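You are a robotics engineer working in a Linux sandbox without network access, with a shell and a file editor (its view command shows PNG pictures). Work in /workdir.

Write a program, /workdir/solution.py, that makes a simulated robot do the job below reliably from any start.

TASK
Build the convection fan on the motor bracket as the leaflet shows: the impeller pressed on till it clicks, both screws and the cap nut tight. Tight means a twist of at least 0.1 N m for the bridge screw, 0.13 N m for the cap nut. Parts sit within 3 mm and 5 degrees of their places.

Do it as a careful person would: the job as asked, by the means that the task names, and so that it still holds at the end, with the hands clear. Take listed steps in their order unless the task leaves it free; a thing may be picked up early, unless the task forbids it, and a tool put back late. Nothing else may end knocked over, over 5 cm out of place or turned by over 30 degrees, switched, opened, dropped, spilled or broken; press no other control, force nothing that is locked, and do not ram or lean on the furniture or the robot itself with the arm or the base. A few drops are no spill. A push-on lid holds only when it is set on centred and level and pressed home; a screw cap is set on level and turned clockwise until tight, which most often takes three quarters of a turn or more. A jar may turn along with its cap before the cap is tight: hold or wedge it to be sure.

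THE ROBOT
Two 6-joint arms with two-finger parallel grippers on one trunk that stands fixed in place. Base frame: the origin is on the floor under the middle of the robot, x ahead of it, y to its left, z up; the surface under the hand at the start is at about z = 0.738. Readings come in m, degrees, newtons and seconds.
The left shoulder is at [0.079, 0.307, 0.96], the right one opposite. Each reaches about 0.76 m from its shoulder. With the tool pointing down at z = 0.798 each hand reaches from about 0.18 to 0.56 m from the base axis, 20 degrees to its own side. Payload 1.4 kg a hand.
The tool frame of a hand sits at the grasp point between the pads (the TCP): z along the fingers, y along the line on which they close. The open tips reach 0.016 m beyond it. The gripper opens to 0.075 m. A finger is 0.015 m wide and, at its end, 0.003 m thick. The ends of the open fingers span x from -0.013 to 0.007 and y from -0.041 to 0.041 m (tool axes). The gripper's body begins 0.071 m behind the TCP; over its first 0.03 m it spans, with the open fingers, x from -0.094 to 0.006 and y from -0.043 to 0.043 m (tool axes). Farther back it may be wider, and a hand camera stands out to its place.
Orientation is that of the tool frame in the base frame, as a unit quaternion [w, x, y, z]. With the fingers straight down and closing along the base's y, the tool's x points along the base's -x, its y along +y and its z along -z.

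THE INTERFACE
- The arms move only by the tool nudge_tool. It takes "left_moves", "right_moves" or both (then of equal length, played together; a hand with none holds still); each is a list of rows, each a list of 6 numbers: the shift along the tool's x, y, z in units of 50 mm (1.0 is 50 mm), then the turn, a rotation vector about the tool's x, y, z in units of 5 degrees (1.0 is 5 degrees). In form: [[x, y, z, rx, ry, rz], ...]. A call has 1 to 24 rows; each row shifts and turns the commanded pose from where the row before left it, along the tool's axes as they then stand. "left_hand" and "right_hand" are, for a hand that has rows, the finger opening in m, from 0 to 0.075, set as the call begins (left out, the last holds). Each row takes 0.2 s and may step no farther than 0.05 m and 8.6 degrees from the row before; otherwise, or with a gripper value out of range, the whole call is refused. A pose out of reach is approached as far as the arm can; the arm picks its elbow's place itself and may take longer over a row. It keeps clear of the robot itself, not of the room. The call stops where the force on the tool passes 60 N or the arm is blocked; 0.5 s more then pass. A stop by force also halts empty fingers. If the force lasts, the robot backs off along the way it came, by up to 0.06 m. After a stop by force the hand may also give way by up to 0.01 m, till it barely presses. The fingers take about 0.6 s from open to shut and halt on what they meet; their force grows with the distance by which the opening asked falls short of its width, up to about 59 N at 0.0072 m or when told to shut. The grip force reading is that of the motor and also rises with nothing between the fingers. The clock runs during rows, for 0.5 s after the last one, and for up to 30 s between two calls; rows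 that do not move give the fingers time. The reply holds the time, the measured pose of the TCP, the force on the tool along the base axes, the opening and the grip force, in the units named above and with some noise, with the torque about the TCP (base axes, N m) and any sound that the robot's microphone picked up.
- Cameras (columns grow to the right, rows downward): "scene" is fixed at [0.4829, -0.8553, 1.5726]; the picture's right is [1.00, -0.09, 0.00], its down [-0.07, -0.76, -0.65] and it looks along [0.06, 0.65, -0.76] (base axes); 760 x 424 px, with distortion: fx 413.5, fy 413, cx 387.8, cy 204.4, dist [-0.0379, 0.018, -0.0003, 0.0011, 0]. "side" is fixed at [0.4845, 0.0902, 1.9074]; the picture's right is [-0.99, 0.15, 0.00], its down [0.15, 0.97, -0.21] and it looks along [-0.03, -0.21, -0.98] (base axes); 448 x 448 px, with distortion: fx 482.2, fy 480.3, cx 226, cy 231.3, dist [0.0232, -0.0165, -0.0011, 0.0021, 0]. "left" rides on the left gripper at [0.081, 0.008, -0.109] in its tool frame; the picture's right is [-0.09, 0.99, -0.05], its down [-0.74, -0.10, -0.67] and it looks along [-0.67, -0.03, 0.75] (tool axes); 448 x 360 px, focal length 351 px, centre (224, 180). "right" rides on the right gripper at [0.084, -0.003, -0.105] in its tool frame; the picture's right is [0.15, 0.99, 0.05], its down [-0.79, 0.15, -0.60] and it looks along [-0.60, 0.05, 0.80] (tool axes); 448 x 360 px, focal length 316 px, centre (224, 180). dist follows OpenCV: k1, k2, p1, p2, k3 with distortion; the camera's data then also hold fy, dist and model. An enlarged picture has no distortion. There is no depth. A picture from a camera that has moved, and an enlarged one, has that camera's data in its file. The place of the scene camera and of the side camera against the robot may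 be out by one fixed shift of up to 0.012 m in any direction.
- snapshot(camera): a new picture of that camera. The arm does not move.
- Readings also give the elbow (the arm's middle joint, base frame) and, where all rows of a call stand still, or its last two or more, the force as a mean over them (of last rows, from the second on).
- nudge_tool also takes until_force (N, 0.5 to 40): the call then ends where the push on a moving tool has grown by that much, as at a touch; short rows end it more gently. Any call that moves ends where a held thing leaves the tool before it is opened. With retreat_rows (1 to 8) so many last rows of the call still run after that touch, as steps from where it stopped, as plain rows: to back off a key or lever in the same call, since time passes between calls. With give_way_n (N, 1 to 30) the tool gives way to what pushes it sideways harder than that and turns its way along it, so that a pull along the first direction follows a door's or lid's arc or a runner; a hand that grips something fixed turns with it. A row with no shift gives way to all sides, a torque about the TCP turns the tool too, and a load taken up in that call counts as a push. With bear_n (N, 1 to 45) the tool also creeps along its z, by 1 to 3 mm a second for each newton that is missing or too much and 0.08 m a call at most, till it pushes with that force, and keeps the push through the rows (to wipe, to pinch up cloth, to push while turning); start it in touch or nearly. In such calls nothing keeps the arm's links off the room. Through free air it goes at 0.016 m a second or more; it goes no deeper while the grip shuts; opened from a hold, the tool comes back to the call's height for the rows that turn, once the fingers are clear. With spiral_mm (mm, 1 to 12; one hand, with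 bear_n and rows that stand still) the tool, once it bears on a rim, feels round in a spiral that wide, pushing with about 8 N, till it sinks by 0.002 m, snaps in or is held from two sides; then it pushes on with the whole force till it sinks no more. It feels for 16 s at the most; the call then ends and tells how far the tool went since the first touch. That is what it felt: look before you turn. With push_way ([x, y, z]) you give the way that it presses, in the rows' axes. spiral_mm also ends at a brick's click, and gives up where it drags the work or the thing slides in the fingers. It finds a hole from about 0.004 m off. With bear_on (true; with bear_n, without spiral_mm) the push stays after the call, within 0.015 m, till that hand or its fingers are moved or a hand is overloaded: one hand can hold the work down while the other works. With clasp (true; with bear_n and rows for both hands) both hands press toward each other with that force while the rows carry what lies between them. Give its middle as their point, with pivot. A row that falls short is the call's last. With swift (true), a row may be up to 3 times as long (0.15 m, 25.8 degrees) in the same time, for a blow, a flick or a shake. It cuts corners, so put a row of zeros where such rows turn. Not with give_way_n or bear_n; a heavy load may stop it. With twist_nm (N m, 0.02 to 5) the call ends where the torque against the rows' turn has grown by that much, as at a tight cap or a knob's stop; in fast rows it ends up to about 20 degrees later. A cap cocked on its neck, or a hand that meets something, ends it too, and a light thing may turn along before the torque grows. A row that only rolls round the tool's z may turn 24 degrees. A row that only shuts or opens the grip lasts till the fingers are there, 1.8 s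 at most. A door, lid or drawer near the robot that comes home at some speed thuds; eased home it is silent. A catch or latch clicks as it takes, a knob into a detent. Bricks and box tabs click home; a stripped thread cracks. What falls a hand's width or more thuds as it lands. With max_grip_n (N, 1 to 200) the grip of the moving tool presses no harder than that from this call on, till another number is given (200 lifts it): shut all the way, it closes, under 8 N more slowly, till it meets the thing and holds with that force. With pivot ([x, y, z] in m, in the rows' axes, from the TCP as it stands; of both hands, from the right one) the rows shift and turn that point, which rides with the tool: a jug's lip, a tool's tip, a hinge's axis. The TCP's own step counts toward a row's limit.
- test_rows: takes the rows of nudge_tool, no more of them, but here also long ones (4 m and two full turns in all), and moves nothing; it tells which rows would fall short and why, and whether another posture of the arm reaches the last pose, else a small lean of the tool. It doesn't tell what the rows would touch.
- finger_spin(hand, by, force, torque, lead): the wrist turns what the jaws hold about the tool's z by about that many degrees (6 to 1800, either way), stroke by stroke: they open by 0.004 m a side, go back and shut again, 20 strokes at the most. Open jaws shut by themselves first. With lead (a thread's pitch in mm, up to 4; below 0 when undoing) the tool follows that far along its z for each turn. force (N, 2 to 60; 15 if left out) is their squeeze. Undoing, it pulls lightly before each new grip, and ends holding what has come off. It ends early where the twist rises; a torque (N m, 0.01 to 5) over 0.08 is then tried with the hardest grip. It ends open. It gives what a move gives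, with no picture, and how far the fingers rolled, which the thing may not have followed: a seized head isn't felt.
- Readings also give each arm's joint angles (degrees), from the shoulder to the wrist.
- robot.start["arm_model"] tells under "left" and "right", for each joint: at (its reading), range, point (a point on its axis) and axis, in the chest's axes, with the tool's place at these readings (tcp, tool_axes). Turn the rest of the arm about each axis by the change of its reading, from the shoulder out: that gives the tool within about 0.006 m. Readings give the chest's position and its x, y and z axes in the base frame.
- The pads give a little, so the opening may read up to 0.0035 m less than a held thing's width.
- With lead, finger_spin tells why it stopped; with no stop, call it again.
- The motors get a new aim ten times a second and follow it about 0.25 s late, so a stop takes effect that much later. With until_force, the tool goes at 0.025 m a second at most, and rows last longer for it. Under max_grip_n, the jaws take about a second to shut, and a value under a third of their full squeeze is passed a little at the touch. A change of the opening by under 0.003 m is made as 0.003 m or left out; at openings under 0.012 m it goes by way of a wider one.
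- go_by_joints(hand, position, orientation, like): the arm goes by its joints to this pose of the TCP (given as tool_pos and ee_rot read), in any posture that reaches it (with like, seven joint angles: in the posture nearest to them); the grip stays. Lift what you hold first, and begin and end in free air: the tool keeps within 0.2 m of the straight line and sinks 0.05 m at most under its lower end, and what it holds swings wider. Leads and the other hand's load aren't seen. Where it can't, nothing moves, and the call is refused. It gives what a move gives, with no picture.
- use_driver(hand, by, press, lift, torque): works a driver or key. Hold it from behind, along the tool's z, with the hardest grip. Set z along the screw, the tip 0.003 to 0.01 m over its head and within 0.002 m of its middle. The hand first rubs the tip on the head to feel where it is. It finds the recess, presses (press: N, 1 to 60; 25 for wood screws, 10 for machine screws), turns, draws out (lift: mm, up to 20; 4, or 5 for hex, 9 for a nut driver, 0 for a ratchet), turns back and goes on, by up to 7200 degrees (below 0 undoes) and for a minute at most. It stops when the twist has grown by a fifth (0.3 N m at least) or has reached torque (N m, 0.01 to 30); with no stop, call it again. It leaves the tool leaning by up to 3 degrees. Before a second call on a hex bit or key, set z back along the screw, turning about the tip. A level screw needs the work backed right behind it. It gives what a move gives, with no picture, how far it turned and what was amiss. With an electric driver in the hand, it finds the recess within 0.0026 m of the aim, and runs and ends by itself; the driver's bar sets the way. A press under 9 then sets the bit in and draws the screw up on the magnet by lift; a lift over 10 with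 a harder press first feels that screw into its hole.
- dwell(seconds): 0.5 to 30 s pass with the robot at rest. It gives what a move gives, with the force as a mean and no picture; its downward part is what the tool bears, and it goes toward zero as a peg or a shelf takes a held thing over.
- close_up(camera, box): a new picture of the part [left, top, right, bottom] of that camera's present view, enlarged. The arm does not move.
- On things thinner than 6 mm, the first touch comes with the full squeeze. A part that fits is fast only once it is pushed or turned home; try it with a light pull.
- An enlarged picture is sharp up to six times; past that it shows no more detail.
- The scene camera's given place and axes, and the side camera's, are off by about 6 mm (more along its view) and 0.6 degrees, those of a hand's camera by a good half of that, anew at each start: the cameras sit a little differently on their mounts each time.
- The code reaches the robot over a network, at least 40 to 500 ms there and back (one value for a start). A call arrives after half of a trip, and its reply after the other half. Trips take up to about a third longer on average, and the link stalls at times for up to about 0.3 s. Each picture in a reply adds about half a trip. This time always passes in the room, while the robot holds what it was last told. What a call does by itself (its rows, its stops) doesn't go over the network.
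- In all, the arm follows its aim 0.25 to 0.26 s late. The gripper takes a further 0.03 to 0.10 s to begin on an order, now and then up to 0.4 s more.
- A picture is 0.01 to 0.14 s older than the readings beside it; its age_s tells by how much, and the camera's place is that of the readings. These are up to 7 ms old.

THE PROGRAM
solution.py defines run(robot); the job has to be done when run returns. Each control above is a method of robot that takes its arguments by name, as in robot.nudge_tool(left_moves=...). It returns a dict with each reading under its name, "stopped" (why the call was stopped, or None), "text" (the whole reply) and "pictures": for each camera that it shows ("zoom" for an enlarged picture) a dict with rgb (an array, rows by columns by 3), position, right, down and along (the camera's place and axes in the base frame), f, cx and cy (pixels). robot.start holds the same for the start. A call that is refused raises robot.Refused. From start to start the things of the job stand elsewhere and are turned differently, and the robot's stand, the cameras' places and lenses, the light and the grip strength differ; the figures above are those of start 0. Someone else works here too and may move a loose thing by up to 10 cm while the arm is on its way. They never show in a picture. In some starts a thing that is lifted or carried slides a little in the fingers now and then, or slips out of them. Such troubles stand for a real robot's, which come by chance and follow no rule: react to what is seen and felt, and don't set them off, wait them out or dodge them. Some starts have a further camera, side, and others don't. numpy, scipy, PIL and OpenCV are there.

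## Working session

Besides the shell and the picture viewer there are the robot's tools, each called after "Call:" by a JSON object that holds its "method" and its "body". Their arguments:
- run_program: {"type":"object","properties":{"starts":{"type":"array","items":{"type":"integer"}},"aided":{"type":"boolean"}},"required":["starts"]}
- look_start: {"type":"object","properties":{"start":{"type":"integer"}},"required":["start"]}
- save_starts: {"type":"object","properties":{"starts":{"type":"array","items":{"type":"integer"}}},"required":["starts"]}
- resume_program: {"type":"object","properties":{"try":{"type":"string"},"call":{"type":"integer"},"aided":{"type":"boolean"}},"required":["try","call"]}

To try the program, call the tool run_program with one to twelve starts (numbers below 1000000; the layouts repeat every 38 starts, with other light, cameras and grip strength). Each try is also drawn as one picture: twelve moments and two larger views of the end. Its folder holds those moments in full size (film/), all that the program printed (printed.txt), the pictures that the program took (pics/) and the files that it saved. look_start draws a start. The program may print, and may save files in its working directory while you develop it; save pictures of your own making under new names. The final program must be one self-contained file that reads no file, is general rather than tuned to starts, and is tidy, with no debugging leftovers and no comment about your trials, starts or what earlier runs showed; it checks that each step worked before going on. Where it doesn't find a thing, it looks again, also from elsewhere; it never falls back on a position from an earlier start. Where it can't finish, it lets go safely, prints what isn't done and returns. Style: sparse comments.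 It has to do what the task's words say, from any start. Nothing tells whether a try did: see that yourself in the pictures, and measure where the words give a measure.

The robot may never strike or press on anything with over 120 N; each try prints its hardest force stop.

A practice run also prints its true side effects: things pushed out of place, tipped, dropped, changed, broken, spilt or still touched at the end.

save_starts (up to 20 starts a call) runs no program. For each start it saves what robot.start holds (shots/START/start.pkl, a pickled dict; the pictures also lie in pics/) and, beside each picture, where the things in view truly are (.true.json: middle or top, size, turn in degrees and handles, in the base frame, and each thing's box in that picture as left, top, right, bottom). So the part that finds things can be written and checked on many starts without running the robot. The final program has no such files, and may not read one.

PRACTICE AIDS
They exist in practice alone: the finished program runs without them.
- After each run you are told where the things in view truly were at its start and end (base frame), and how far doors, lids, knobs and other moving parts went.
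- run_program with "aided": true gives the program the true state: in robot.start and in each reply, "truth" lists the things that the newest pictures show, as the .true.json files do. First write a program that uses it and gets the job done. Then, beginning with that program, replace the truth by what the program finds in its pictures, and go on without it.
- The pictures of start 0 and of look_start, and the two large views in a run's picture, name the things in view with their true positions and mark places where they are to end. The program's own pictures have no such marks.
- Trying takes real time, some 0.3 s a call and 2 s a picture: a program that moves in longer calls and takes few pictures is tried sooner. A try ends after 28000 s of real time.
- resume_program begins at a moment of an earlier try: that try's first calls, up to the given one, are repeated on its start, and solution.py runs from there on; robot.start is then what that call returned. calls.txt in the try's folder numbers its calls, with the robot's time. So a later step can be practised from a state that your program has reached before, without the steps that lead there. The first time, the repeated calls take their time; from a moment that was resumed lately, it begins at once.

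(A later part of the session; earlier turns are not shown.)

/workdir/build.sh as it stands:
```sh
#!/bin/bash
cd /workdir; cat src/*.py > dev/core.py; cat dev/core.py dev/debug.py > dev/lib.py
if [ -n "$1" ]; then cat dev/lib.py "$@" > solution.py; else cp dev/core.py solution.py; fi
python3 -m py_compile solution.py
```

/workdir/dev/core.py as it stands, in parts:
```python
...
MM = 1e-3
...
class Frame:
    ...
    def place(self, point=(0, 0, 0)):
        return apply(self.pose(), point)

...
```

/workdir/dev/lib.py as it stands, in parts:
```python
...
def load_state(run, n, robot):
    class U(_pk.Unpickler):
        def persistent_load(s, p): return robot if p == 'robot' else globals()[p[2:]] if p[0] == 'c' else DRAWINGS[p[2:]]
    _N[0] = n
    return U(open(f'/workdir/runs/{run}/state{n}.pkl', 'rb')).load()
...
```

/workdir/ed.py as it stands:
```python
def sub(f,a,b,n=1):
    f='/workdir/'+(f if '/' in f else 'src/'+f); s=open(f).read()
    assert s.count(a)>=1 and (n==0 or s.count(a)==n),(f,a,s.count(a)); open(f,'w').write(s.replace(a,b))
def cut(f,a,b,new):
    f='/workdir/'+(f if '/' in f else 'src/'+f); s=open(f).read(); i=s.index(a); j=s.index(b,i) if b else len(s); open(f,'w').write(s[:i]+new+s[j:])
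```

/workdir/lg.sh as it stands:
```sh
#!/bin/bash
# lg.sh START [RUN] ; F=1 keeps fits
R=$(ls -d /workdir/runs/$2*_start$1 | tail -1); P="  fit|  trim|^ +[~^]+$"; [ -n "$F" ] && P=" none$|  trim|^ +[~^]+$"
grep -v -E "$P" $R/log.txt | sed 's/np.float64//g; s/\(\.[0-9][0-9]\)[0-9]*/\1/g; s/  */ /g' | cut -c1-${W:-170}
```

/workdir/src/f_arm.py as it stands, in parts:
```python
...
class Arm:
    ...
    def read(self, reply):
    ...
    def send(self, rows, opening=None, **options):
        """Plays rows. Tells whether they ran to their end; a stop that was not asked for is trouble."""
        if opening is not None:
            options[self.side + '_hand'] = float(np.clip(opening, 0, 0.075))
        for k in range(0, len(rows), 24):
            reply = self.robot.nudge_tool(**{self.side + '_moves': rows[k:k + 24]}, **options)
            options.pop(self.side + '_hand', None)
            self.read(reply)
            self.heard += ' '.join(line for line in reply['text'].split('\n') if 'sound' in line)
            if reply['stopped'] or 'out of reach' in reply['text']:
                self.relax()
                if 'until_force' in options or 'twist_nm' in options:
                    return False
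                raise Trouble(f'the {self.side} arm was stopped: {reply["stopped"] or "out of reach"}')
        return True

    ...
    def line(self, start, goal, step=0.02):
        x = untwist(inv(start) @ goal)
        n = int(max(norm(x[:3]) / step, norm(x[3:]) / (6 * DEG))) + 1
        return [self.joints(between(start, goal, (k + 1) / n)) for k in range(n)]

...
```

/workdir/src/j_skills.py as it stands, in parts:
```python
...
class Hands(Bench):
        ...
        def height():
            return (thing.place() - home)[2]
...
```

```bash
cd /workdir && cat src/j_skills.py dev/debug.py dev/one.py dev/e15.py dev/off.py
```

```text
# ---------------------------------------------------------------- handling

class Lost(Trouble):
    """A thing is not where it was thought to be."""

    def __init__(self, thing):
        super().__init__(f'the {thing.kind} is not where it should be')
        self.thing = thing


class Seat:
    """Where a part belongs on the bracket, and the rim of the other part at which it is threaded on."""

    def __init__(self, kind, x, z, guide, rim, top):
        self.kind, self.guide, self.part = kind, guide, None
        self.place, self.rim, self.top = np.array([x, 0, z]) * MM, np.array([x, 0, rim]) * MM, top * MM


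def leaflet():
    on_shaft = ('rotor', 118.7, 126.7)
    return [*(Seat('long spacer', x, 7, 'bracket', 58, 58) for x in (-26, 26)),
            Seat('rotor', 0, 8, 'bracket', 18, 50), Seat('stator', 0, 23, 'bracket', 58, 126.7),
            *(Seat('short spacer', x, 43, 'bracket', 58, 58) for x in (-26, 26)),
            Seat('bush', 0, 43, *on_shaft), Seat('bridge', 0, 55, *on_shaft),
            *(Seat('screw', x, 57.5, 'bridge', 9, 64) for x in (-26, 26)),
            Seat('disc', 0, 73, *on_shaft), Seat('collar', 0, 85, *on_shaft), Seat('impeller', 0, 97, *on_shaft),
            Seat('washer', 0, 112, *on_shaft), Seat('nut', 0, 124, *on_shaft)]


class Hands(Bench):
    """Takes things, carries them and puts them in place."""

    def __init__(self, robot):
        super().__init__(robot)
        self.parked, self.mounted = set(), {}

    def travel(self, arm, T, opening=None):
        for other in self.arms:
            if other is not arm:
                self.park(other)
        self.parked.discard(arm)
        self.move(arm, T, opening)

    def move(self, arm, T, opening=None):
        goal = np.clip(arm.joints(T), LOWEST + DEG, HIGHEST - DEG)
        arm.follow(Space(self, arm).route(goal, max(arm.width, opening or 0)), opening)

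    def park(self, arm):
        if arm not in self.parked:
            self.move(arm, pose(arm.base + [0.2, -0.22 * arm.mirror, 0.02], hand_axes(-0.8 * arm.mirror, 10 * DEG)))
            self.parked.add(arm)

    def look(self, arm, thing, doubt=None, turn=0):
        """Measures a thing, and its neighbours, with the arm's camera."""
        view = self.zoom(arm.side, thing.place(thing.middle), thing.size + 0.008 + (0 if doubt is None else 2.4 * doubt[0, 0] ** 0.5))
        found = self.measure(view, thing, doubt, turn=turn)
        if found:
            self.measure_others(view, thing.place(), thing.size + 0.02, thing)
        return found

    def measure_others(self, view, point, radius, *done):
        near = [thing for thing in self.things
                if thing not in done and norm(apply(thing.pose(), thing.skin) - point, axis=1).min() < radius]
        for thing in sorted(near, key=lambda thing: -thing.size):
            self.measure(view, thing, least=0.5)

    def pick(self, hold):
        arm, thing = hold.arm, hold.thing

        def aim(distance):
            return pose(hold.back * distance) @ thing.pose() @ hold.grip
        space, before = Space(self, arm), thing.pose()
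        wide = min(hold.width + 0.026, 0.075)
        distance = max((0.045, 0.065, 0.09, 0.12), key=lambda d: (
            slack(arm.joints(aim(d))) > 0, min(space.hand_room(aim(d), wide), 0.012)))
        self.travel(arm, aim(distance), wide)
        if not self.look(arm, thing, thing.doubt(deviations(6, 0, 0, 6), pivot=thing.middle), np.pi):
            raise Lost(thing)
        if norm(untwist(inv(before) @ thing.pose()) / deviations(6, 6, 8, 8)) > 1:
            raise Trouble(f'the {thing.kind} has moved')
        if space.hand_room(aim(distance), hold.opening) > 6 * MM:
            distance = min(distance, thing.height + 6 * MM)
        arm.relax()
        arm.go(aim(distance), opening=hold.opening)
        if not self.look(arm, thing, thing.doubt(deviations(1.5, 0.5, 0, 1))):
            raise Lost(thing)
        tolerance = np.clip(0.25 * hold.room, 0.5 * MM, 1.2 * MM)
        if hold.room < 5 * MM:
            arm.trim(PAD, apply(aim(distance), PAD), tolerance, tries=4)
        start = arm.pose()
        arm.follow(arm.line(start, pose(apply(aim(0), PAD) - apply(start, PAD)) @ start, 4 * MM))
        arm.trim(PAD, apply(aim(0), PAD), 1.2 * MM, tries=3)
        say('pick miss', (arm.pose() - aim(0))[:3] @ [*PAD, 1] / MM)
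        arm.send(arm.rows_to(arm.command(arm.q)) + [STILL] * 4, 0, max_grip_n=200)
        say('width', arm.width / MM, arm.reply[arm.side + '_grasp_force'])
        if not -4 * MM < arm.width - hold.width < 3 * MM:
            arm.grip(hold.opening)
            arm.go(aim(0.04))
            raise Trouble(f'the grip on the {thing.kind} missed')
        self.attach(hold)
        arm.drag.carry(thing.weight)
        arm.rise(0.03, 5 * MM)

    def attach(self, hold):
        """The jaws have centred and squared the thing."""
        arm, thing = hold.arm, hold.thing
        T = inv(arm.pose()) @ thing.pose()
        spot, across = apply(T, hold.spot), np.array([0, 1.0, 0])
        width = T[:3, 1] * np.sign(T[1, 1]) if thing.kind in ('stator', 'bridge') else across - T[:3, 2] * T[1, 2]
        thing.fix(arm, arm.pose() @ pose(spot * [1, 0, 1], swing(width, across)) @ pose(-spot) @ T)
        thing.loosen(thing.doubt(np.array([1 * MM, 0.4 * MM, 0.8 * MM, 0.5 * DEG, DEG, 0.5 * DEG]), arm.pose()[:3, :3], hold.spot))
        arm.held, arm.hold = thing, hold

    def check_held(self, arm, view):
        thing, errors = arm.held, np.array([3 * MM, 0.2 * MM, 3 * MM, 0.3 * DEG, 6 * DEG, 0.3 * DEG])
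        slip = thing.doubt(errors, arm.pose()[:3, :3], arm.hold.spot)
        if thing.kind in ('disc', 'impeller', 'bracket'):
            slip += thing.doubt(deviations(0, 0, 0, 4), pivot=arm.hold.spot)
        thing.loosen(slip / 2500)
        if arm.width < arm.hold.width - 4 * MM or not self.measure(view, thing, slip, 0.4, np.pi * (thing.kind == 'impeller')):
            raise Lost(thing)

    def release(self, arm, parent, errors, rise):
        thing = arm.held
        thing.weight = max(arm.drag.x[arm.drag.weight][0], 0)
        arm.drag.carry(0)
        arm.send(arm.rows_to(arm.command(arm.q, push=1)) + [STILL])
        thing.fix(parent, thing.pose())
        thing.loosen(thing.doubt(errors))
        arm.held = None
        arm.send(arm.rows_to(arm.command(arm.q)) + [STILL] * 2, arm.hold.width + RELEASE)
        arm.rise(rise, 8 * MM)

    def inspect(self, arm, rim, cameras=()):
        """Measures the held part and what stands round the rim that it is to meet."""
        thing = arm.held
        middle = thing.place(thing.middle * [1, 1, min(1, 0.02 / thing.middle[2])])
        centre, radius = (middle + rim) / 2, norm(middle - rim) / 2 + min(thing.size, 0.06) + 4 * MM
        for camera in (arm.side, *cameras):
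            view = self.zoom(camera, centre, radius)
            if camera == arm.side:
                self.check_held(arm, view)
            else:
                self.measure(view, thing, least=0.55)
            self.measure_others(view, rim, radius + 0.03, thing)

    def wiggle(self, arm, T, size, keyed):
        """Leans lightly downward and shakes the held part to and fro about the tool pose T."""
        q, rows = arm.joints(T), []
        down = arm.downward(PAD)[0]
        for k, (a, b) in enumerate([(1, 0), (0, 1), (1, 1), (1, -1)]):
            for side in (1, -1):
                way = np.array([0, 1, 0, a * side, b * side, keyed * side * (-1) ** (k // 2)])
                shift = way * [0, 0, 0, size / 0.24, size / 0.2, size / 0.3] + down * (2 + k) * MM
                rows += arm.rows_to(arm.command(q + shift, way)) + [STILL]
        arm.send(rows + arm.rows_to(arm.command(q)))

    def touch(self, arm, guide, spot, over):
        """Learns the held part's height by setting it down on a spot of the guide."""
        thing = arm.held
        arm.go(over(guide.place(spot), 5 * MM), 5 * MM)
        for depth in (2 * MM, 5 * MM, 8 * MM):
            arm.go(over(guide.place(spot), -depth), 2 * MM, free=False)
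            say('touch', (thing.place() - guide.place(spot)) / MM, arm.reply[arm.side + '_contact_force'])
            if arm.reply[arm.side + '_contact_force'][2] > 2.2:
                self.belief.learn(lambda: (thing.place() - guide.place(spot))[2:], thing.slots() + guide.slots(),
                                  np.eye(1) / (0.3 * MM) ** 2)
                break
        arm.rise(4 * MM, 2 * MM)

    def mount(self, arm, seat, goal, short):
        thing, bracket, guide = arm.held, self.mounted['bracket'], self.mounted[seat.guide]
        goal = inv(bracket.pose()) @ goal

        def over(point, height):
            return pose(point + UP * height, (bracket.pose() @ goal)[:3, :3]) @ inv(thing.local())

        def rim():
            return guide.place(seat.rim)

        def depth():
            return (rim() - thing.place())[2]
        clear = bracket.place()[2] + seat.top + 0.015 - rim()[2]
        self.travel(arm, over(rim(), clear))
        self.inspect(arm, rim())
        arm.relax()
        keyed = thing.kind in ('stator', 'bridge')
        point = thing.local()[:3, 3]
        if thing.kind == 'screw':
            self.touch(arm, guide, seat.rim * [1.27, 1, 1], over)
        for attempt in range(8):
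            down, way = arm.downward(point)
            arm.follow(arm.line(over(rim(), -depth()), over(rim() - way * 4 * MM, 0), 4 * MM))
            if attempt % 2 == 0:
                self.inspect(arm, rim(), self.fixed if attempt == 2 else ())
            offset = rot(UP * 2.4 * attempt)[0] * 0.45 * MM * np.sqrt(attempt)
            yaw = bearing(over(rim(), 0)[:3, 1]) if keyed else None
            arm.trim(thing.local()[:3, 3], rim() + offset, 0.3 * MM if seat.guide == 'bracket' else 0.5 * MM, yaw, False)
            way = 4.5 * MM - depth()
            arm.follow([arm.q + down * way * share for share in (0.25, 0.5, 0.75, 1)], free=False)
            say('peck', thing.kind, attempt, (thing.place() - rim()) / MM, arm.reply[arm.side + '_contact_force'])
            if depth() < 2.2 * MM:
                self.wiggle(arm, arm.pose(), 5 * MM, keyed)
                say('wiggled', (thing.place() - rim()) / MM)
            if depth() > 2.2 * MM:
                break
        else:
            raise Trouble(f'the {thing.kind} does not go on')
        home = bracket.place(seat.place)

        def height():
            return (thing.place() - home)[2]
        snags = 0
        while snags < 3 and height() > short + 1.2 * MM:
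            wanted = max(height() - 0.016, short or -3 * MM)
            arm.follow(arm.line(over(home, height()), over(home, wanted), 4 * MM), free=False)
            say('slide', wanted / MM, (thing.place() - home) / MM, arm.reply[arm.side + '_contact_force'])
            stuck = height()
            if stuck > max(wanted + 3 * MM, 2 * MM):
                arm.follow([arm.joints(over(home, stuck + 1.5 * MM))], free=False)
                self.wiggle(arm, over(home, stuck), 9 * MM, keyed)
                snags += 1
                say('wiggled', (thing.place() - home) / MM)
            elif wanted <= short:
                break
        if thing.kind == 'impeller':
            self.press(arm, lambda: over(home, height()), height)
        if thing.kind == 'nut':
            return
        self.release(arm, bracket, np.zeros(6), bracket.place()[2] + seat.top + 0.015 - thing.place()[2])
        thing.fix(bracket, bracket.pose() @ goal)
        thing.loosen(thing.doubt(deviations(0.2, 2, 1.5, 0.5) if thing.kind == 'rotor' else deviations(0.5, 2, 0.5, 0.7)))
        if seat.guide == 'rotor' or thing.kind == 'stator':
            self.mounted['rotor'].loosen(self.mounted['rotor'].doubt(deviations(0.05, 0, 0.5, 0)))
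        self.mounted[thing.kind], seat.part = thing, thing
        self.measure_others(self.zoom(arm.side, bracket.place(UP * 0.05), 0.08), bracket.place(), 0.08)
        say('seated', self.look(arm, thing), thing.local()[:3, 3] / MM, thing.local()[:2, 2] / DEG)



    def press(self, arm, upright_pose, height):
        arm.heard = ''
        for push in range(8, 57, 6):
            arm.send(arm.rows_to(arm.command(arm.joints(upright_pose()), push=push)) + [STILL])
            say('press', push, height() / MM, (arm.q - arm.joints(upright_pose())) / DEG, arm.reply[arm.side + '_contact_force'])
            if 'click' in arm.heard:
                break

    def sector(self, arm, space, tool, axis, width):
        """The longest run of clockwise turns about a vertical axis through which the hand can take this pose."""
        def free(turn):
            T = yawed(turn, axis) @ pose(-axis) @ tool
            return slack(arm.joints(T)) > 2 * DEG and space.hand_room(T, width, apply(T, TIP)[2] + 4 * MM) > 3 * MM
        turns = arm.joints(tool)[5] - np.arange(-104, 105, 8) * DEG
        return max((list(run) for good, run in itertools.groupby(turns, free) if good), key=len, default=[])

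    def tighten(self, seat, level):
        thing, bracket = seat.part, self.mounted['bracket']
        opening = GRIPS[thing.kind][0][2] * MM + 8 * MM

        def at(turn, lift=0.0):
            return pose(bracket.place([seat.place[0], 0, level + lift]), hand_axes(turn)) @ pose(-TIP)
        turns, arm = max(((self.sector(arm, Space(self, arm, (thing,)), at(0), thing.place(), opening), arm)
                          for arm in self.arms), key=lambda pair: len(pair[0]) - 2 * (pair[1] in self.parked))
        say('sector', arm.side, turns[0] / DEG, turns[-1] / DEG)
        self.travel(arm, at(turns[0], 0.025), opening)
        self.look(arm, self.mounted[seat.guide])
        arm.go(at(turns[0]), 4 * MM)
        stops = 0
        for stroke in range(30):
            if stroke % 4 == 0:
                arm.relax()
            ended = arm.follow([arm.q] + [arm.joints(at(turn)) for turn in turns], 0, 0, False, twist_nm=0.14)
            say('stroke', stroke, ended, apply(inv(bracket.pose()) @ arm.pose(), TIP) / MM, arm.width / MM, arm.reply[arm.side + '_wrist_torque'][2], tr(thing.kind), tr('rotor'))
            stops = 0 if ended else stops + 1
            arm.send(arm.rows_to(arm.command(arm.q)) + [STILL], opening)
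            if stops == 2:
                break
            back = [arm.joints(at(turn, MM)) for turn in turns[::-1]]
            arm.follow([q for q in back[:-1] if q[5] < arm.q[5]] + back[-1:], rest=0, free=False)
        arm.rise(0.025, 5 * MM)
        say('tight', self.look(arm, thing, thing.doubt(deviations(0.3, 4, 0.5, 0))), thing.local()[:3, 3] / MM)
        arm.rise(bracket.place()[2] + 0.145 - apply(arm.pose(), TIP)[2], 0.01)

# ======== development harness ========
import pickle as _pk, time as _time, traceback as _tb
np.set_printoptions(suppress=True, precision=2, linewidth=200)
_OUT = None; _N = [0]; _PICS = []; _CALLS = []; TRUTH = {}; _FITS = []; SAVE_FITS = True; KEEP = True
NAMES = {'motor bracket': 'bracket', 'motor rotor': 'rotor', 'motor stator': 'stator', 'thrust bush': 'bush', 'bearing bridge': 'bridge', 'cooling disc': 'disc', 'shaft collar': 'collar', 'fiber washer': 'washer', 'bridge screw': 'screw', 'fan impeller': 'impeller', 'cap nut': 'nut', 'long spacer': 'long spacer', 'short spacer': 'short spacer'}
def say(*a):
    print(f'#{_N[0]}', *a, file=_OUT, flush=True)
_STD = ('tool_pos', 'ee_rot', 'contact_force', 'mean force', 'wrist_torque', 'grip_width', 'grasp_force', 'joint angles', 'elbow', 'chest', 'joints allow', 'times; it', 'taken')
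class Spy:
    def __init__(s, robot): s.r = robot; s.start = robot.start; s.Refused = robot.Refused
    def __getattr__(s, name):
        f = getattr(s.r, name)
        def call(**kw):
            _N[0] += 1
            r = f(**kw)
            ex = [l for l in r['text'].split('\n') if not l.startswith('t:') and not any(k in l.split(':')[0] for k in _STD)]
            if ex or r['stopped']: say('  REPLY', name, r['stopped'], ex)
            if 'truth' in r: TRUTH['now'] = r['truth']
            _CALLS.append((_N[0], name, kw, {k: v for k, v in r.items() if k != 'pictures'}))
            return r
        return call
def draw(view, items, sc=1, im=None):
    if im is None: im = cv2.resize(np.ascontiguousarray(view.rgb[..., ::-1]), None, fx=sc, fy=sc, interpolation=cv2.INTER_CUBIC)
    for shapes, T, col, hid in items:
        P = outline(shapes, T, 4 * T[2, 3] / view.f)[0]; P = apply(T, P)
        if hid: P = P[~hid(P)]
        for x, y in view.pixels(P).clip(-9, 3000): cv2.circle(im, (int(round((x + .5) * sc - .5)), int(round((y + .5) * sc - .5))), sc // 2, col, -1)
    return im
_shoot = Bench.shoot
def shoot(self, camera, box=None):
    v = _shoot(self, camera, box); v.n = _N[0]; v.cam = camera
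    if KEEP: _PICS.append(dict(n=v.n, cam=camera, png=cv2.imencode('.jpg', v.rgb, [1, 97])[1], f=v.f, cx=v.centre[0] + .5, cy=v.centre[1] + .5, C=v.frame.pose(), level=self.level(), arms=[(a.q.copy(), a.width, a.pose(), a.mount, a.camera.local(), a.play.copy(), a.held and a.held.kind) for a in self.arms], truth=TRUTH.get('now'), things=[(t.kind, t.pose()) for t in self.things]))
    return v
Bench.shoot = shoot
_match = match
def match(view, shapes, guesses, hidden):
    fit = _match(view, shapes, guesses, hidden); expected = guesses[len(guesses) // 2][0]
    name = next((n for n, s in DRAWINGS.items() if s is shapes or shapes[0] in s), 'other')
    if hasattr(view, 'n') and SAVE_FITS:
        C = view.frame.pose()
        if fit:
            say(f'   fit {view.cam} {name} score {fit.score:.2f} n {fit.count} share {fit.share:.2f} strain {fit.strain:.1f} d', C[:3, :3] @ (fit.T[:3, 3] - expected[:3, 3]) / MM, (C @ expected)[:3, :3] @ untwist(inv(expected) @ fit.T)[3:] / DEG)
            _FITS.append(dict(n=view.n, name=name, T=fit.T, info=fit.info, pull=fit.pull, score=fit.score, strain=fit.strain))
        else: say(f'   fit {view.cam} {name} none')
        view.im = draw(view, [(shapes, fit.T, (0, 0, 255) if fit.good(.45) else (255, 0, 255), hidden)] if fit else [(shapes, expected, (255, 255, 0), hidden)], im=getattr(view, 'im', None)); view.k = getattr(view, 'k', 0) + 1
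        if fit: cv2.putText(view.im, f'{name} {fit.score:.2f} {fit.strain:.0f}', (3, 15 + 13 * view.k), 0, .4, (0, 255, 255), 1)
        cv2.imwrite(f'f{view.n:04d}.jpg', view.im, [1, 90])
    return fit
def true_pose(t, level):
    k = NAMES[t['name']]; c = np.array(t['centre']); T = yawed(t['yaw'] * DEG, [c[0], c[1], level + (0.012 if k == 'washer' else 0)])
    if k == 'stator': T = T @ pose([-0.016, 0, 0])
    if k == 'screw': T = T @ yawed(np.pi / 2) @ pose([-.0078, 0, 0]) @ LYING_SCREW
    return T
def run(robot):
    global _OUT
    _OUT = open('log.txt', 'w'); t0 = _time.time()
    if 'truth' in robot.start: TRUTH['now'] = robot.start['truth']
    try: main(Spy(robot))
    except Exception: say(_tb.format_exc()); print('EXC', _tb.format_exc()[-300:])
    finally:
        say('real', _time.time() - t0, 'cpu', _time.process_time())
        _pk.dump((_CALLS, _FITS), open('log.pkl', 'wb'))
        for k in range(0, len(_PICS), 60): _pk.dump(_PICS[k:k + 60], open(f'pics{k // 60}.pkl', 'wb'))

def from_truth(B, robot):
    TR = [t for t in robot.start['truth'] if t['name'] in NAMES]
    level = np.mean([t['centre'][2] - t['size'][2] / 2 for t in TR if NAMES[t['name']] not in ('washer', 'screw')])
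    B.top.T = pose(UP * level); B.belief.fade(B.top.own, .1, 0)
    for t in TR: B.add(NAMES[t['name']], true_pose(t, level), deviations(1.5, 0, 0, 1 if NAMES[t['name']] != 'screw' else 3))
    edge = min(t['centre'][0] for t in TR) - .03
    B.edge = edge
    B.mounted['bracket'] = next(t for t in B.things if t.kind == 'bracket')
def calibrate(B):
    for A in B.arms: A.relax()
    for A in B.arms:
        br = min((t for t in B.things if t.kind in ('bracket', 'stator')), key=lambda t: norm(t.place() - A.base) + .1 * (t.kind == 'stator'))
        P = br.place() + UP * .01; far = max(0, norm((P - A.base)[:2]) - .42) * 150
        for w, (h, yaw, tilt) in zip((.075, .04, .075), [(.18, 0, 10), (.13, -30, 30), (.16, 60, 10)]):
            for extra in range(0, 40, 5):
                Rr = hand_axes(bearing(P - A.base), (tilt + extra) * DEG) @ rot(UP * yaw * DEG); T = pose(P - Rr @ np.array([-.5 * (h - .05), 0, h]), Rr)
                if slack(A.joints(T)) > 0 and Space(B, A).room(A.joints(T), w) > .02:
                    B.travel(A, T, w); v = B.shoot(A.side); B.measure_fingers(A, v); B.measure(v, br); break

class _P(_pk.Pickler):
    def persistent_id(s, o):
        if isinstance(o, Spy): return 'robot'
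        if isinstance(o, type) and globals().get(o.__name__) is o and o.__module__ == Spy.__module__: return 'c:' + o.__name__
        if isinstance(o, list):
            for k, v in DRAWINGS.items():
                if v is o: return 'd:' + k
def save_state(obj):
    with open(f'state{_N[0]}.pkl', 'wb') as f: _P(f).dump(obj)
    say('CHECKPOINT')
def load_state(run, n, robot):
    class U(_pk.Unpickler):
        def persistent_load(s, p): return robot if p == 'robot' else globals()[p[2:]] if p[0] == 'c' else DRAWINGS[p[2:]]
    _N[0] = n
    return U(open(f'/workdir/runs/{run}/state{n}.pkl', 'rb')).load()
if not hasattr(Bench, 'inland'): Bench.inland = lambda s, p: p[:, 0] - s.edge
def tr(kind):
    return [(np.round(np.array(t['centre']) * 1000).astype(int).tolist(), t['yaw'], t['tilt']) for t in TRUTH.get('now', []) if NAMES.get(t['name']) == kind]
def one(B,seat):
    br=B.mounted['bracket']
    turns={'stator':TURNS[:1],'bridge':TURNS[::12]}.get(seat.kind,TURNS)
    tc={'screw':lambda t:(t/(60*DEG))**2,'nut':lambda t:(t/(4*DEG))**2,'impeller':lambda t:(t/(15*DEG))**2}.get(seat.kind,lambda t:(t/(25*DEG))**2)
    target=lambda:Target([br.pose()@yawed(a,seat.place) for a in turns],seat.top+.015-seat.place[2],tc,{'screw':.003,'nut':0}.get(seat.kind,.012))
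    for k in range(3):
      try:
        tg=target()
        cost,hold=min((Plan(B,t).direct(t.pose(),tg) for t in B.things if t.kind==seat.kind and t.parent is B.top),key=lambda p:p[0])
        say('PLAN',seat.kind,cost,hold and (hold.arm.side,hold.tilt/DEG,hold.opening,hold.cost))
        B.pick(hold); A=hold.arm; break
      except Trouble as e: say('TROUBLE',e)
    c,T,short=target().best(Space(B,A),inv(A.held.local()),hold.width); say('goal',c,short)
    B.mount(A,seat,T,short)
def main(robot):
    B=load_state('028_start15',368,robot); _N[0]=443
    for seat in B.seats[9:15]:
        one(B,seat); say(tr(seat.kind)); save_state(B)
    A=B.arms[1]; nut=A.held; br=B.mounted['bracket']
    z=apply(inv(br.pose())@A.pose(),TIP)[2]
    def at(h,z): return pose(br.place([0,0,z]),hand_axes(h))@pose(-TIP)
    def rep(s): say(s,apply(inv(br.pose())@A.pose(),TIP)/MM,'q6',A.q[5]/DEG,A.width/MM,A.reply['right_contact_force'],A.reply['right_wrist_torque'][2],tr('nut'),tr('rotor'),tr('impeller'))
    H=bearing(br.place()-A.base)+np.arange(96,-97,-8)*DEG
    def now(): return H[12]+wrap(yaw_of(A.pose())+np.pi-H[12])
    rep('start')
    A.follow([A.joints(at(a,z-.002)) for a in H[::-1] if a>now()],free=False); rep('ccw')
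    for k in range(12):
        ok=A.follow([A.q]+[A.joints(at(a,z-.002)) for a in H],0,0,False,twist_nm=.17); rep('cw')
        z-=.0005
        A.send(A.rows_to(A.command(A.q))+[STILL],.036); rep('open')
        A.follow([A.joints(at(a,z)) for a in H[::-1] if a>now()-.05],free=False)
    A.rise(.03,.005); B.shoot('right')
exec(open('/workdir/dev/lib.py').read())
import sys; _OUT=sys.stdout; SAVE_FITS=False
```

View /workdir/start0/pics/000_scene.png

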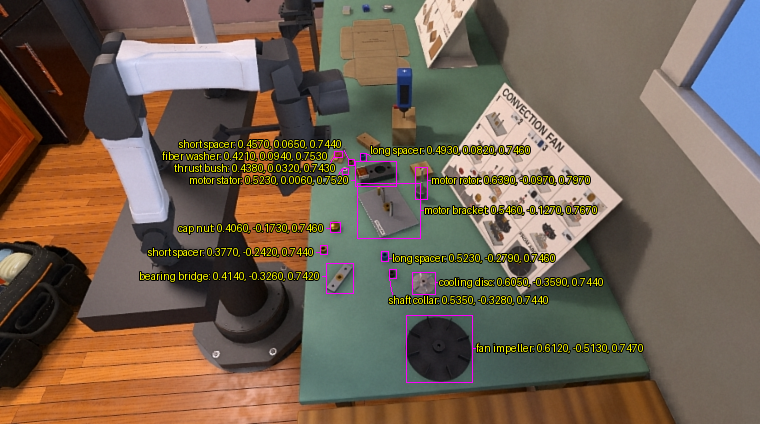

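```bash
cd /workdir && python3 - <<'E'
from ed import *
sub('f_arm.py',"if 'sound' in line)","if line.startswith('heard'))")
sub('j_skills.py',"wanted = max(height() - 0.016, short or -3 * MM)","wanted = max(height() - (0.016 if height() + seat.place[2] > 0.09 else 0.01), short or -3 * MM)")
s=open('dev/e15.py').read()
s=s.replace("B=load_state('028_start15',368,robot); _N[0]=443","B=load_state('031_start15',498,robot)").replace("B.seats[9:15]","B.seats[11:15]")
open('dev/e16.py','w').write(s)
E
./build.sh dev/one.py dev/e16.py; sed -n '495,500p' runs/031_start15/calls.txt | cut -c1-150; ls runs/031_start15 | head -30
```

```text
495 859.6 s nudge_tool
496 862.5 s nudge_tool
497 862.6 s close_up
498 863.0 s close_up
499 867.2 s nudge_tool
500 867.2 s close_up
calls.txt
f0445.jpg
f0448.jpg
f0455.jpg
f0462.jpg
f0470.jpg
f0471.jpg
f0474.jpg
f0477.jpg
f0483.jpg
f0486.jpg
f0497.jpg
f0498.jpg
f0500.jpg
f0503.jpg
film
film.png
log.pkl
log.txt
pics
pics0.pkl
printed.txt
solution.py
state471.pkl
state498.pkl
```

View /workdir/pics/leaf.png

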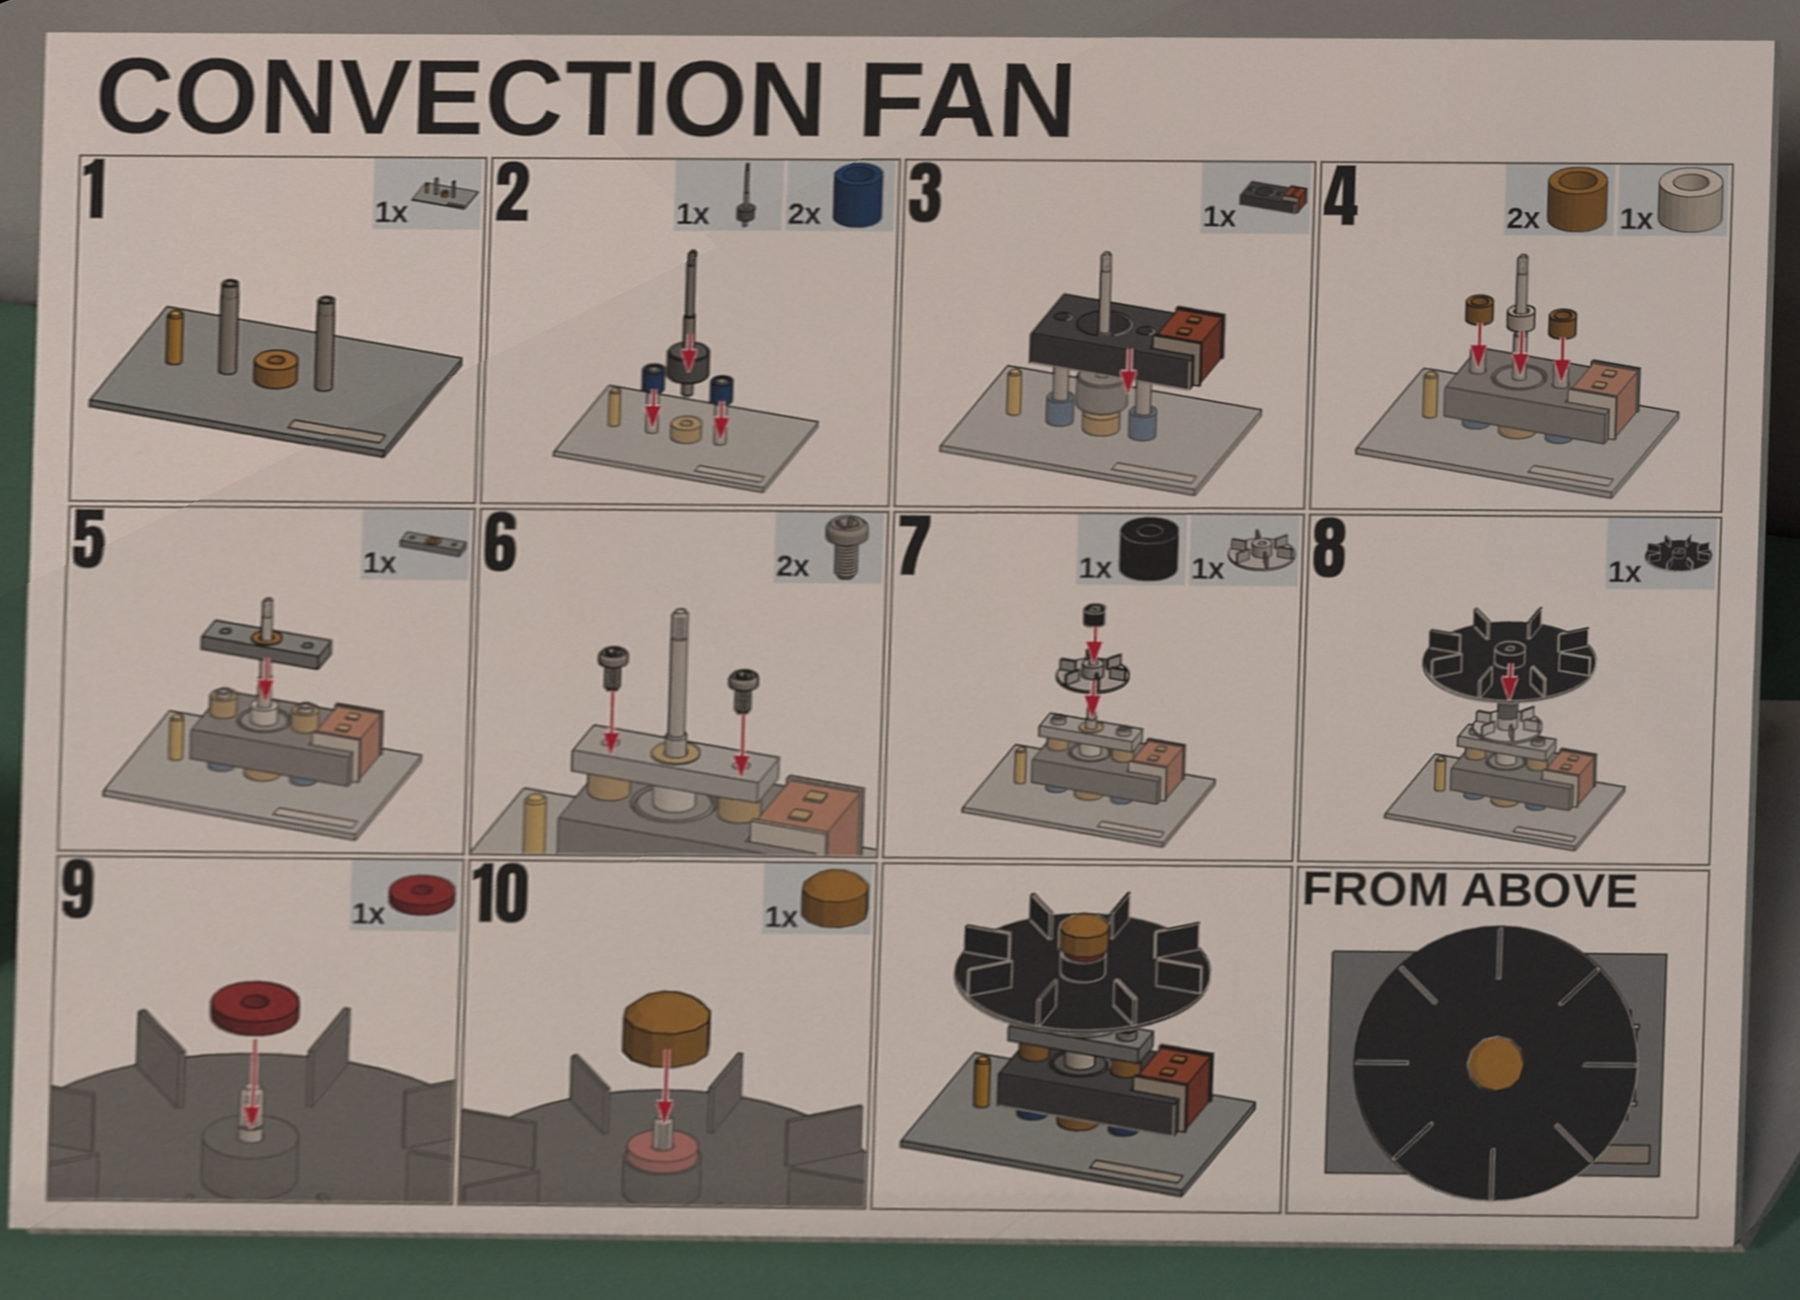

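Call:
{"method": "resume_program", "body": {"try": "031_start15", "call": 498, "aided": true}}

```text
start 15: the program ran to its end; ended at 1176 s after 161 calls; force stops 0; side effects: none; picture: runs/032_start15/film.png
truly, at the start (base frame, m): motor bracket middle [0.346, -0.109, 0.766], turned 178.0 degrees; long spacer middle [0.263, -0.356, 0.745], turned -176.0 degrees; short spacer middle [0.51, -0.101, 0.743], turned -133.0 degrees; long spacer middle [0.516, 0.11, 0.745], turned 119.0 degrees; short spacer middle [0.317, 0.14, 0.743], turned -38.0 degrees; motor rotor middle [0.552, -0.17, 0.797], turned 16.0 degrees; motor stator middle [0.407, 0.014, 0.752], turned -174.0 degrees; thrust bush middle [0.293, 0.034, 0.743], turned 10.0 degrees; bearing bridge middle [0.364, 0.075, 0.742], turned -173.0 degrees; cooling disc middle [0.432, -0.215, 0.743], turned -45.0 degrees; shaft collar middle [0.518, -0.22, 0.743], turned -88.0 degrees; fiber washer middle [0.337, -0.251, 0.752], turned 82.0 degrees; bridge screw middle [0.456, -0.143, 0.741], turned -6.0 degrees; bridge screw middle [0.508, 0.141, 0.741], turned 141.0 degrees; fan impeller middle [0.475, -0.4, 0.746], turned -159.0 degrees; cap nut middle [0.388, -0.313, 0.746], turned -105.0 degrees
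truly, at the end (base frame, m): motor bracket middle [0.347, -0.109, 0.766], turned 177.0 degrees; motor rotor middle [0.347, -0.109, 0.804], turned 60.0 degrees; motor stator middle [0.331, -0.109, 0.774], turned 177.0 degrees; bearing bridge middle [0.347, -0.109, 0.796], turned 178.0 degrees; cooling disc middle [0.347, -0.109, 0.816], turned 15.0 degrees; fiber washer middle [0.348, -0.109, 0.851], turned 129.0 degrees; bridge screw middle [0.373, -0.11, 0.797], turned -64.0 degrees; fan impeller middle [0.347, -0.109, 0.844], turned -106.0 degrees; cap nut middle [0.347, -0.109, 0.862], turned 17.0 degrees; washer rest middle [0.334, -0.247, 0.744], turned -81.0 degrees; rotor block middle [0.542, 0.02, 0.762], turned 95.0 degrees; return box right lid wing middle [0.335, 0.622, 0.739], turned to 0.0 degrees (shut 90.0, open 0.0); return box lid flap middle [0.438, 0.528, 0.739], turned to 0.0 degrees (shut 90.0, open 0.0); return box lid middle [0.437, 0.626, 0.739], turned to 0.0 degrees (shut 90.0, open 0.0); return box right back ear middle [0.323, 0.729, 0.739], turned to 0.0 degrees (shut 90.0, open 0.0); screw block middle [0.393, 0.176, 0.746], turned -126.0 degrees
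truly, parts that move: return box right lid wing turns from 90 (shut) to 0 (open) degrees: 0 at the start, 0 to 0 on the way, 0 at the end; return box lid flap turns from 90 (shut) to 0 (open) degrees: 0 at the start, 0 to 0 on the way, 0 at the end; return box lid turns from 90 (shut) to 0 (open) degrees: 0 at the start, 0 to 0 on the way, 0 at the end; return box right back ear turns from 90 (shut) to 0 (open) degrees: 0 at the start, 0 to 0 on the way, 0 at the end
```

```bash
cd /workdir && W=260 ./lg.sh 15 032
```

```text
#498 PLAN collar 0.00 ('right', (0.0), (0.03), (0.00))
#504 pick miss [-0.38 -1.01 0.49]
#505 width 14.3 55.6
#506 goal 0.00 0.0
#513 peck collar 0 [-1.4 -0.68 -3.56] [-0.6, 0.2, 0.8]
#514 slide 22.01 [-0.5 0.23 20.88] [-0.2, -1.3, 0.7]
#515 slide 4.88 [0.19 0.6 5.36] [0.3, 0.4, 0.6]
#516 slide -3.0 [ 0.38 0.64 -0.85] [0.2, -0.1, 1.9]
#521 seated True [-0.13 0.03 85.22] [-0.23 0.46]
#521 [([347, -109, 828], -64.0, 1)]
#521 CHECKPOINT
#521 PLAN impeller 0.00 ('right', (0.0), (0.04), (0.00))
#527 pick miss [-0.2 -0.02 0.5 ]
#528 width 21.49 55.9
#529 goal 0.00 0.0
#539 peck impeller 0 [-1.89 -1.4 -5.55] [-1.0, -1.6, -0.8]
#540 slide 8.02 [ 0.41 -0.26 7.34] [-0.8, -0.3, 0.0]
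#541 slide -3.0 [0.75 0.73 0.15] [-0.1, 0.3, 4.1]
#542 press 8 0.04 [-0.1 -0.1 0.09 -0.3 -0.11 0.13] [-0.9, -0.3, 3.3]
#543 press 14 -0.71 [-0.1 -0.12 0.13 -0.26 -0.19 0.13] [0.0, -1.4, 8.4]
#544 press 20 -1.67 [-0.17 -0.09 0.12 -0.16 -0.27 0.1 ] [-1.2, 0.4, 16.5]
#545 press 26 -2.74 [-0.14 -0.04 0.05 -0.08 -0.29 0.11] [0.6, 1.2, 21.7]
#546 REPLY nudge_tool None ['heard: snap']
#546 press 32 -5.60 [-0.16 -0.04 0.15 0.27 -0.29 0.18] [0.2, 0.2, 26.2]
#547 press 38 -11.37 [ 0.03 0.44 -0.4 1.27 -0.4 0.2 ] [1.4, 1.3, 30.3]
#548 press 44 -12.85 [ 0.07 0.51 -0.5 1.36 -0.47 0.21] [1.8, 1.0, 38.1]
#549 press 50 -13.73 [ 0.13 0.52 -0.5 1.41 -0.44 0.24] [3.0, 1.7, 44.7]
#550 press 56 -14.80 [ 0.05 0.53 -0.5 1.47 -0.48 0.3 ] [3.2, 1.5, 49.7]
#555 seated True [-0.04 0.01 97.27] [0.21 0.2 ]
#555 [([347, -109, 844], -123.0, 0)]
#555 CHECKPOINT
#555 PLAN washer 0.00 ('right', (0.0), (0.04), (0.00))
#564 pick miss [ 0.22 -0.39 1.34]
#565 width 19.2 56.1
#566 goal 0.00 0.0
#575 peck washer 0 [-1.26 -1.53 -4.19] [-2.2, -1.5, 0.6]
#576 slide -3.0 [ 0.56 0.07 -1.23] [-0.6, 0.9, 3.1]
#581 seated True [ -0.34 0.36 111.79] [-0.11 -0.17]
#581 [([348, -109, 851], 111.0, 0)]
#581 CHECKPOINT
#581 PLAN nut 0.00 ('right', (0.0), (0.04), (0.00))
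#588 pick miss [ 0.28 -0.07 0.47]
#589 width 25.3 55.4
#590 goal 0.00 0.0
#597 peck nut 0 [-1.11 -0.23 -4.96] [-1.6, -1.2, 0.3]
#597 [([347, -109, 867], -63.0, 0)]
#597 CHECKPOINT
#597 start [ 0.89 0.24 124.83] q6 -6.79 25.3 [-1.6, -1.2, 0.3] 0.02 [([347, -109, 867], -63.0, 0)] [([347, -109, 804], 42.0, 0)] [([347, -109, 844], -124.0, 0)]
#598 ccw [ -1.26 0.4 125.35] q6 -86.78 25.3 [0.7, 0.6, 0.3] -0.01 [([348, -110, 867], 24.0, 0)] [([348, -109, 804], 126.0, 0)] [([348, -109, 844], -39.0, 0)]
#600 cw [ -0.34 -0.99 124.88] q6 87.42 25.3 [2.4, 0.4, 0.0] 0.03 [([347, -108, 867], -166.0, 0)] [([347, -109, 804], 108.0, 1)] [([347, -108, 844], -57.0, 1)]
#601 open [ -0.04 -0.6 124.22] q6 87.84 36.2 [0.1, -0.3, -0.8] -0.05 [([347, -109, 867], -167.0, 0)] [([347, -109, 804], 108.0, 0)] [([347, -109, 844], -58.0, 0)]
#605 cw [ 0.59 -0.94 125.58] q6 87.37 25.49 [1.3, 0.3, 1.3] 0.06 [([347, -110, 866], 4.0, 1)] [([347, -109, 804], 105.0, 1)] [([347, -110, 844], -61.0, 1)]
#606 open [ 1.17 -0.8 124.87] q6 87.96 36.5 [-0.4, -0.1, -0.4] -0.03 [([347, -109, 866], 2.0, 0)] [([347, -109, 804], 105.0, 0)] [([347, -109, 844], -61.0, 0)]
#610 cw [ 0.49 -1.81 124.31] q6 87.43 25.7 [2.0, 0.8, -0.1] 0.05 [([348, -110, 866], 173.0, 0)] [([347, -109, 804], 100.0, 0)] [([348, -109, 844], -65.0, 0)]
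#611 open [ 0.79 -1.78 123.89] q6 88.08 35.7 [-0.3, 1.2, -0.3] -0.03 [([347, -109, 866], 171.0, 0)] [([347, -109, 804], 100.0, 0)] [([347, -109, 844], -66.0, 0)]
#615 cw [ 1.04 -1.2 124.31] q6 87.13 26.0 [1.1, 1.1, 1.1] 0.04 [([347, -110, 865], -18.0, 1)] [([347, -109, 804], 98.0, 1)] [([347, -110, 844], -67.0, 1)]
#616 open [ 1.74 -0.96 123.8 ] q6 87.97 36.0 [-0.8, 0.7, 0.1] 0.01 [([347, -109, 865], -19.0, 0)] [([347, -109, 804], 98.0, 0)] [([347, -109, 844], -68.0, 0)]
#620 cw [ 0.51 -1.3 123.91] q6 87.57 25.49 [1.9, 0.6, 1.3] 0.02 [([347, -110, 865], 151.0, 1)] [([347, -109, 804], 97.0, 1)] [([347, -110, 844], -69.0, 1)]
#621 open [ 0.69 -0.99 123.51] q6 88.29 35.49 [-0.5, -0.1, 0.2] -0.04 [([347, -109, 865], 150.0, 0)] [([347, -109, 804], 96.0, 0)] [([347, -109, 844], -69.0, 0)]
#625 cw [ 0.33 -1.29 122.59] q6 87.46 25.3 [2.1, 1.8, 0.4] 0.06 [([347, -110, 864], -40.0, 0)] [([347, -109, 804], 89.0, 0)] [([347, -110, 844], -76.0, 0)]
#626 open [ 0.42 -1.37 121.97] q6 88.30 36.2 [0.6, 0.1, 0.0] -0.01 [([347, -109, 864], -41.0, 0)] [([347, -109, 804], 89.0, 0)] [([347, -109, 844], -77.0, 0)]
#630 cw [ 0.52 -1.77 122.37] q6 87.23 25.7 [1.0, 1.6, 0.5] 0.02 [([348, -110, 864], 130.0, 1)] [([348, -109, 804], 75.0, 1)] [([348, -110, 844], -90.0, 1)]
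#631 open [ 0.43 -1.83 121.95] q6 88.14 35.7 [-0.1, 0.0, 0.1] -0.03 [([347, -109, 864], 128.0, 0)] [([347, -109, 804], 75.0, 0)] [([347, -109, 844], -91.0, 0)]
#635 cw [ 1.17 -1.94 122.8 ] q6 87.67 26.0 [1.1, 0.2, 0.8] 0.05 [([347, -110, 863], -61.0, 1)] [([347, -109, 804], 72.0, 1)] [([347, -110, 844], -93.0, 1)]
#636 open [ 0.95 -1.96 122.28] q6 88.42 36.0 [-0.3, 1.1, 0.1] -0.06 [([347, -109, 863], -63.0, 0)] [([347, -109, 804], 72.0, 0)] [([347, -109, 844], -93.0, 0)]
#640 cw [ 1.13 -1.33 122.61] q6 87.40 25.49 [1.9, 2.2, 1.8] 0.02 [([347, -110, 863], 108.0, 1)] [([347, -109, 804], 69.0, 1)] [([347, -110, 844], -96.0, 1)]
#641 open [ 0.32 -1.81 122.13] q6 88.25 35.49 [0.1, 0.6, -0.9] -0.02 [([347, -109, 863], 107.0, 0)] [([347, -109, 804], 69.0, 0)] [([347, -109, 844], -96.0, 0)]
#644 REPLY nudge_tool stopped in row 14 (right hand): the torque grew by the amount asked; the commanded pose is now the measured one ['stopped in row 14 (right hand): the torque grew by the amount asked; the commanded pose is now the measured one']
#645 cw [ 0.24 3.14 123.33] q6 -23.71 25.49 [-0.3, 0.0, -1.3] 0.04 [([349, -109, 863], 38.0, 1)] [([348, -109, 804], 72.0, 1)] [([349, -109, 844], -94.0, 1)]
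#646 open [ 0.33 3.15 123.34] q6 -23.70 36.5 [-0.1, 0.5, 0.0] 0.01 [([347, -109, 863], 38.0, 0)] [([347, -109, 804], 72.0, 0)] [([347, -109, 844], -94.0, 0)]
#649 cw [ -0.89 0.21 120.88] q6 87.31 26.0 [1.0, 0.3, 1.9] 0.05 [([348, -109, 862], -151.0, 0)] [([348, -109, 804], 67.0, 0)] [([348, -109, 844], -98.0, 0)]
#650 open [ -1.21 0.08 120.69] q6 88.03 36.0 [0.5, 0.3, 0.2] -0.04 [([348, -109, 862], -152.0, 0)] [([348, -109, 804], 67.0, 0)] [([348, -109, 844], -98.0, 0)]
#654 cw [ -1.11 0.17 119.6 ] q6 87.41 25.49 [1.2, 1.9, 0.7] -0.01 [([348, -109, 862], 18.0, 0)] [([347, -109, 804], 60.0, 0)] [([348, -109, 844], -106.0, 0)]
#655 open [ -0.73 -0.18 119.14] q6 88.22 35.49 [-0.2, 0.4, -0.2] -0.02 [([347, -109, 862], 17.0, 0)] [([347, -109, 804], 60.0, 0)] [([347, -109, 844], -106.0, 0)]
#659 real 571.43 cpu 6.99
```

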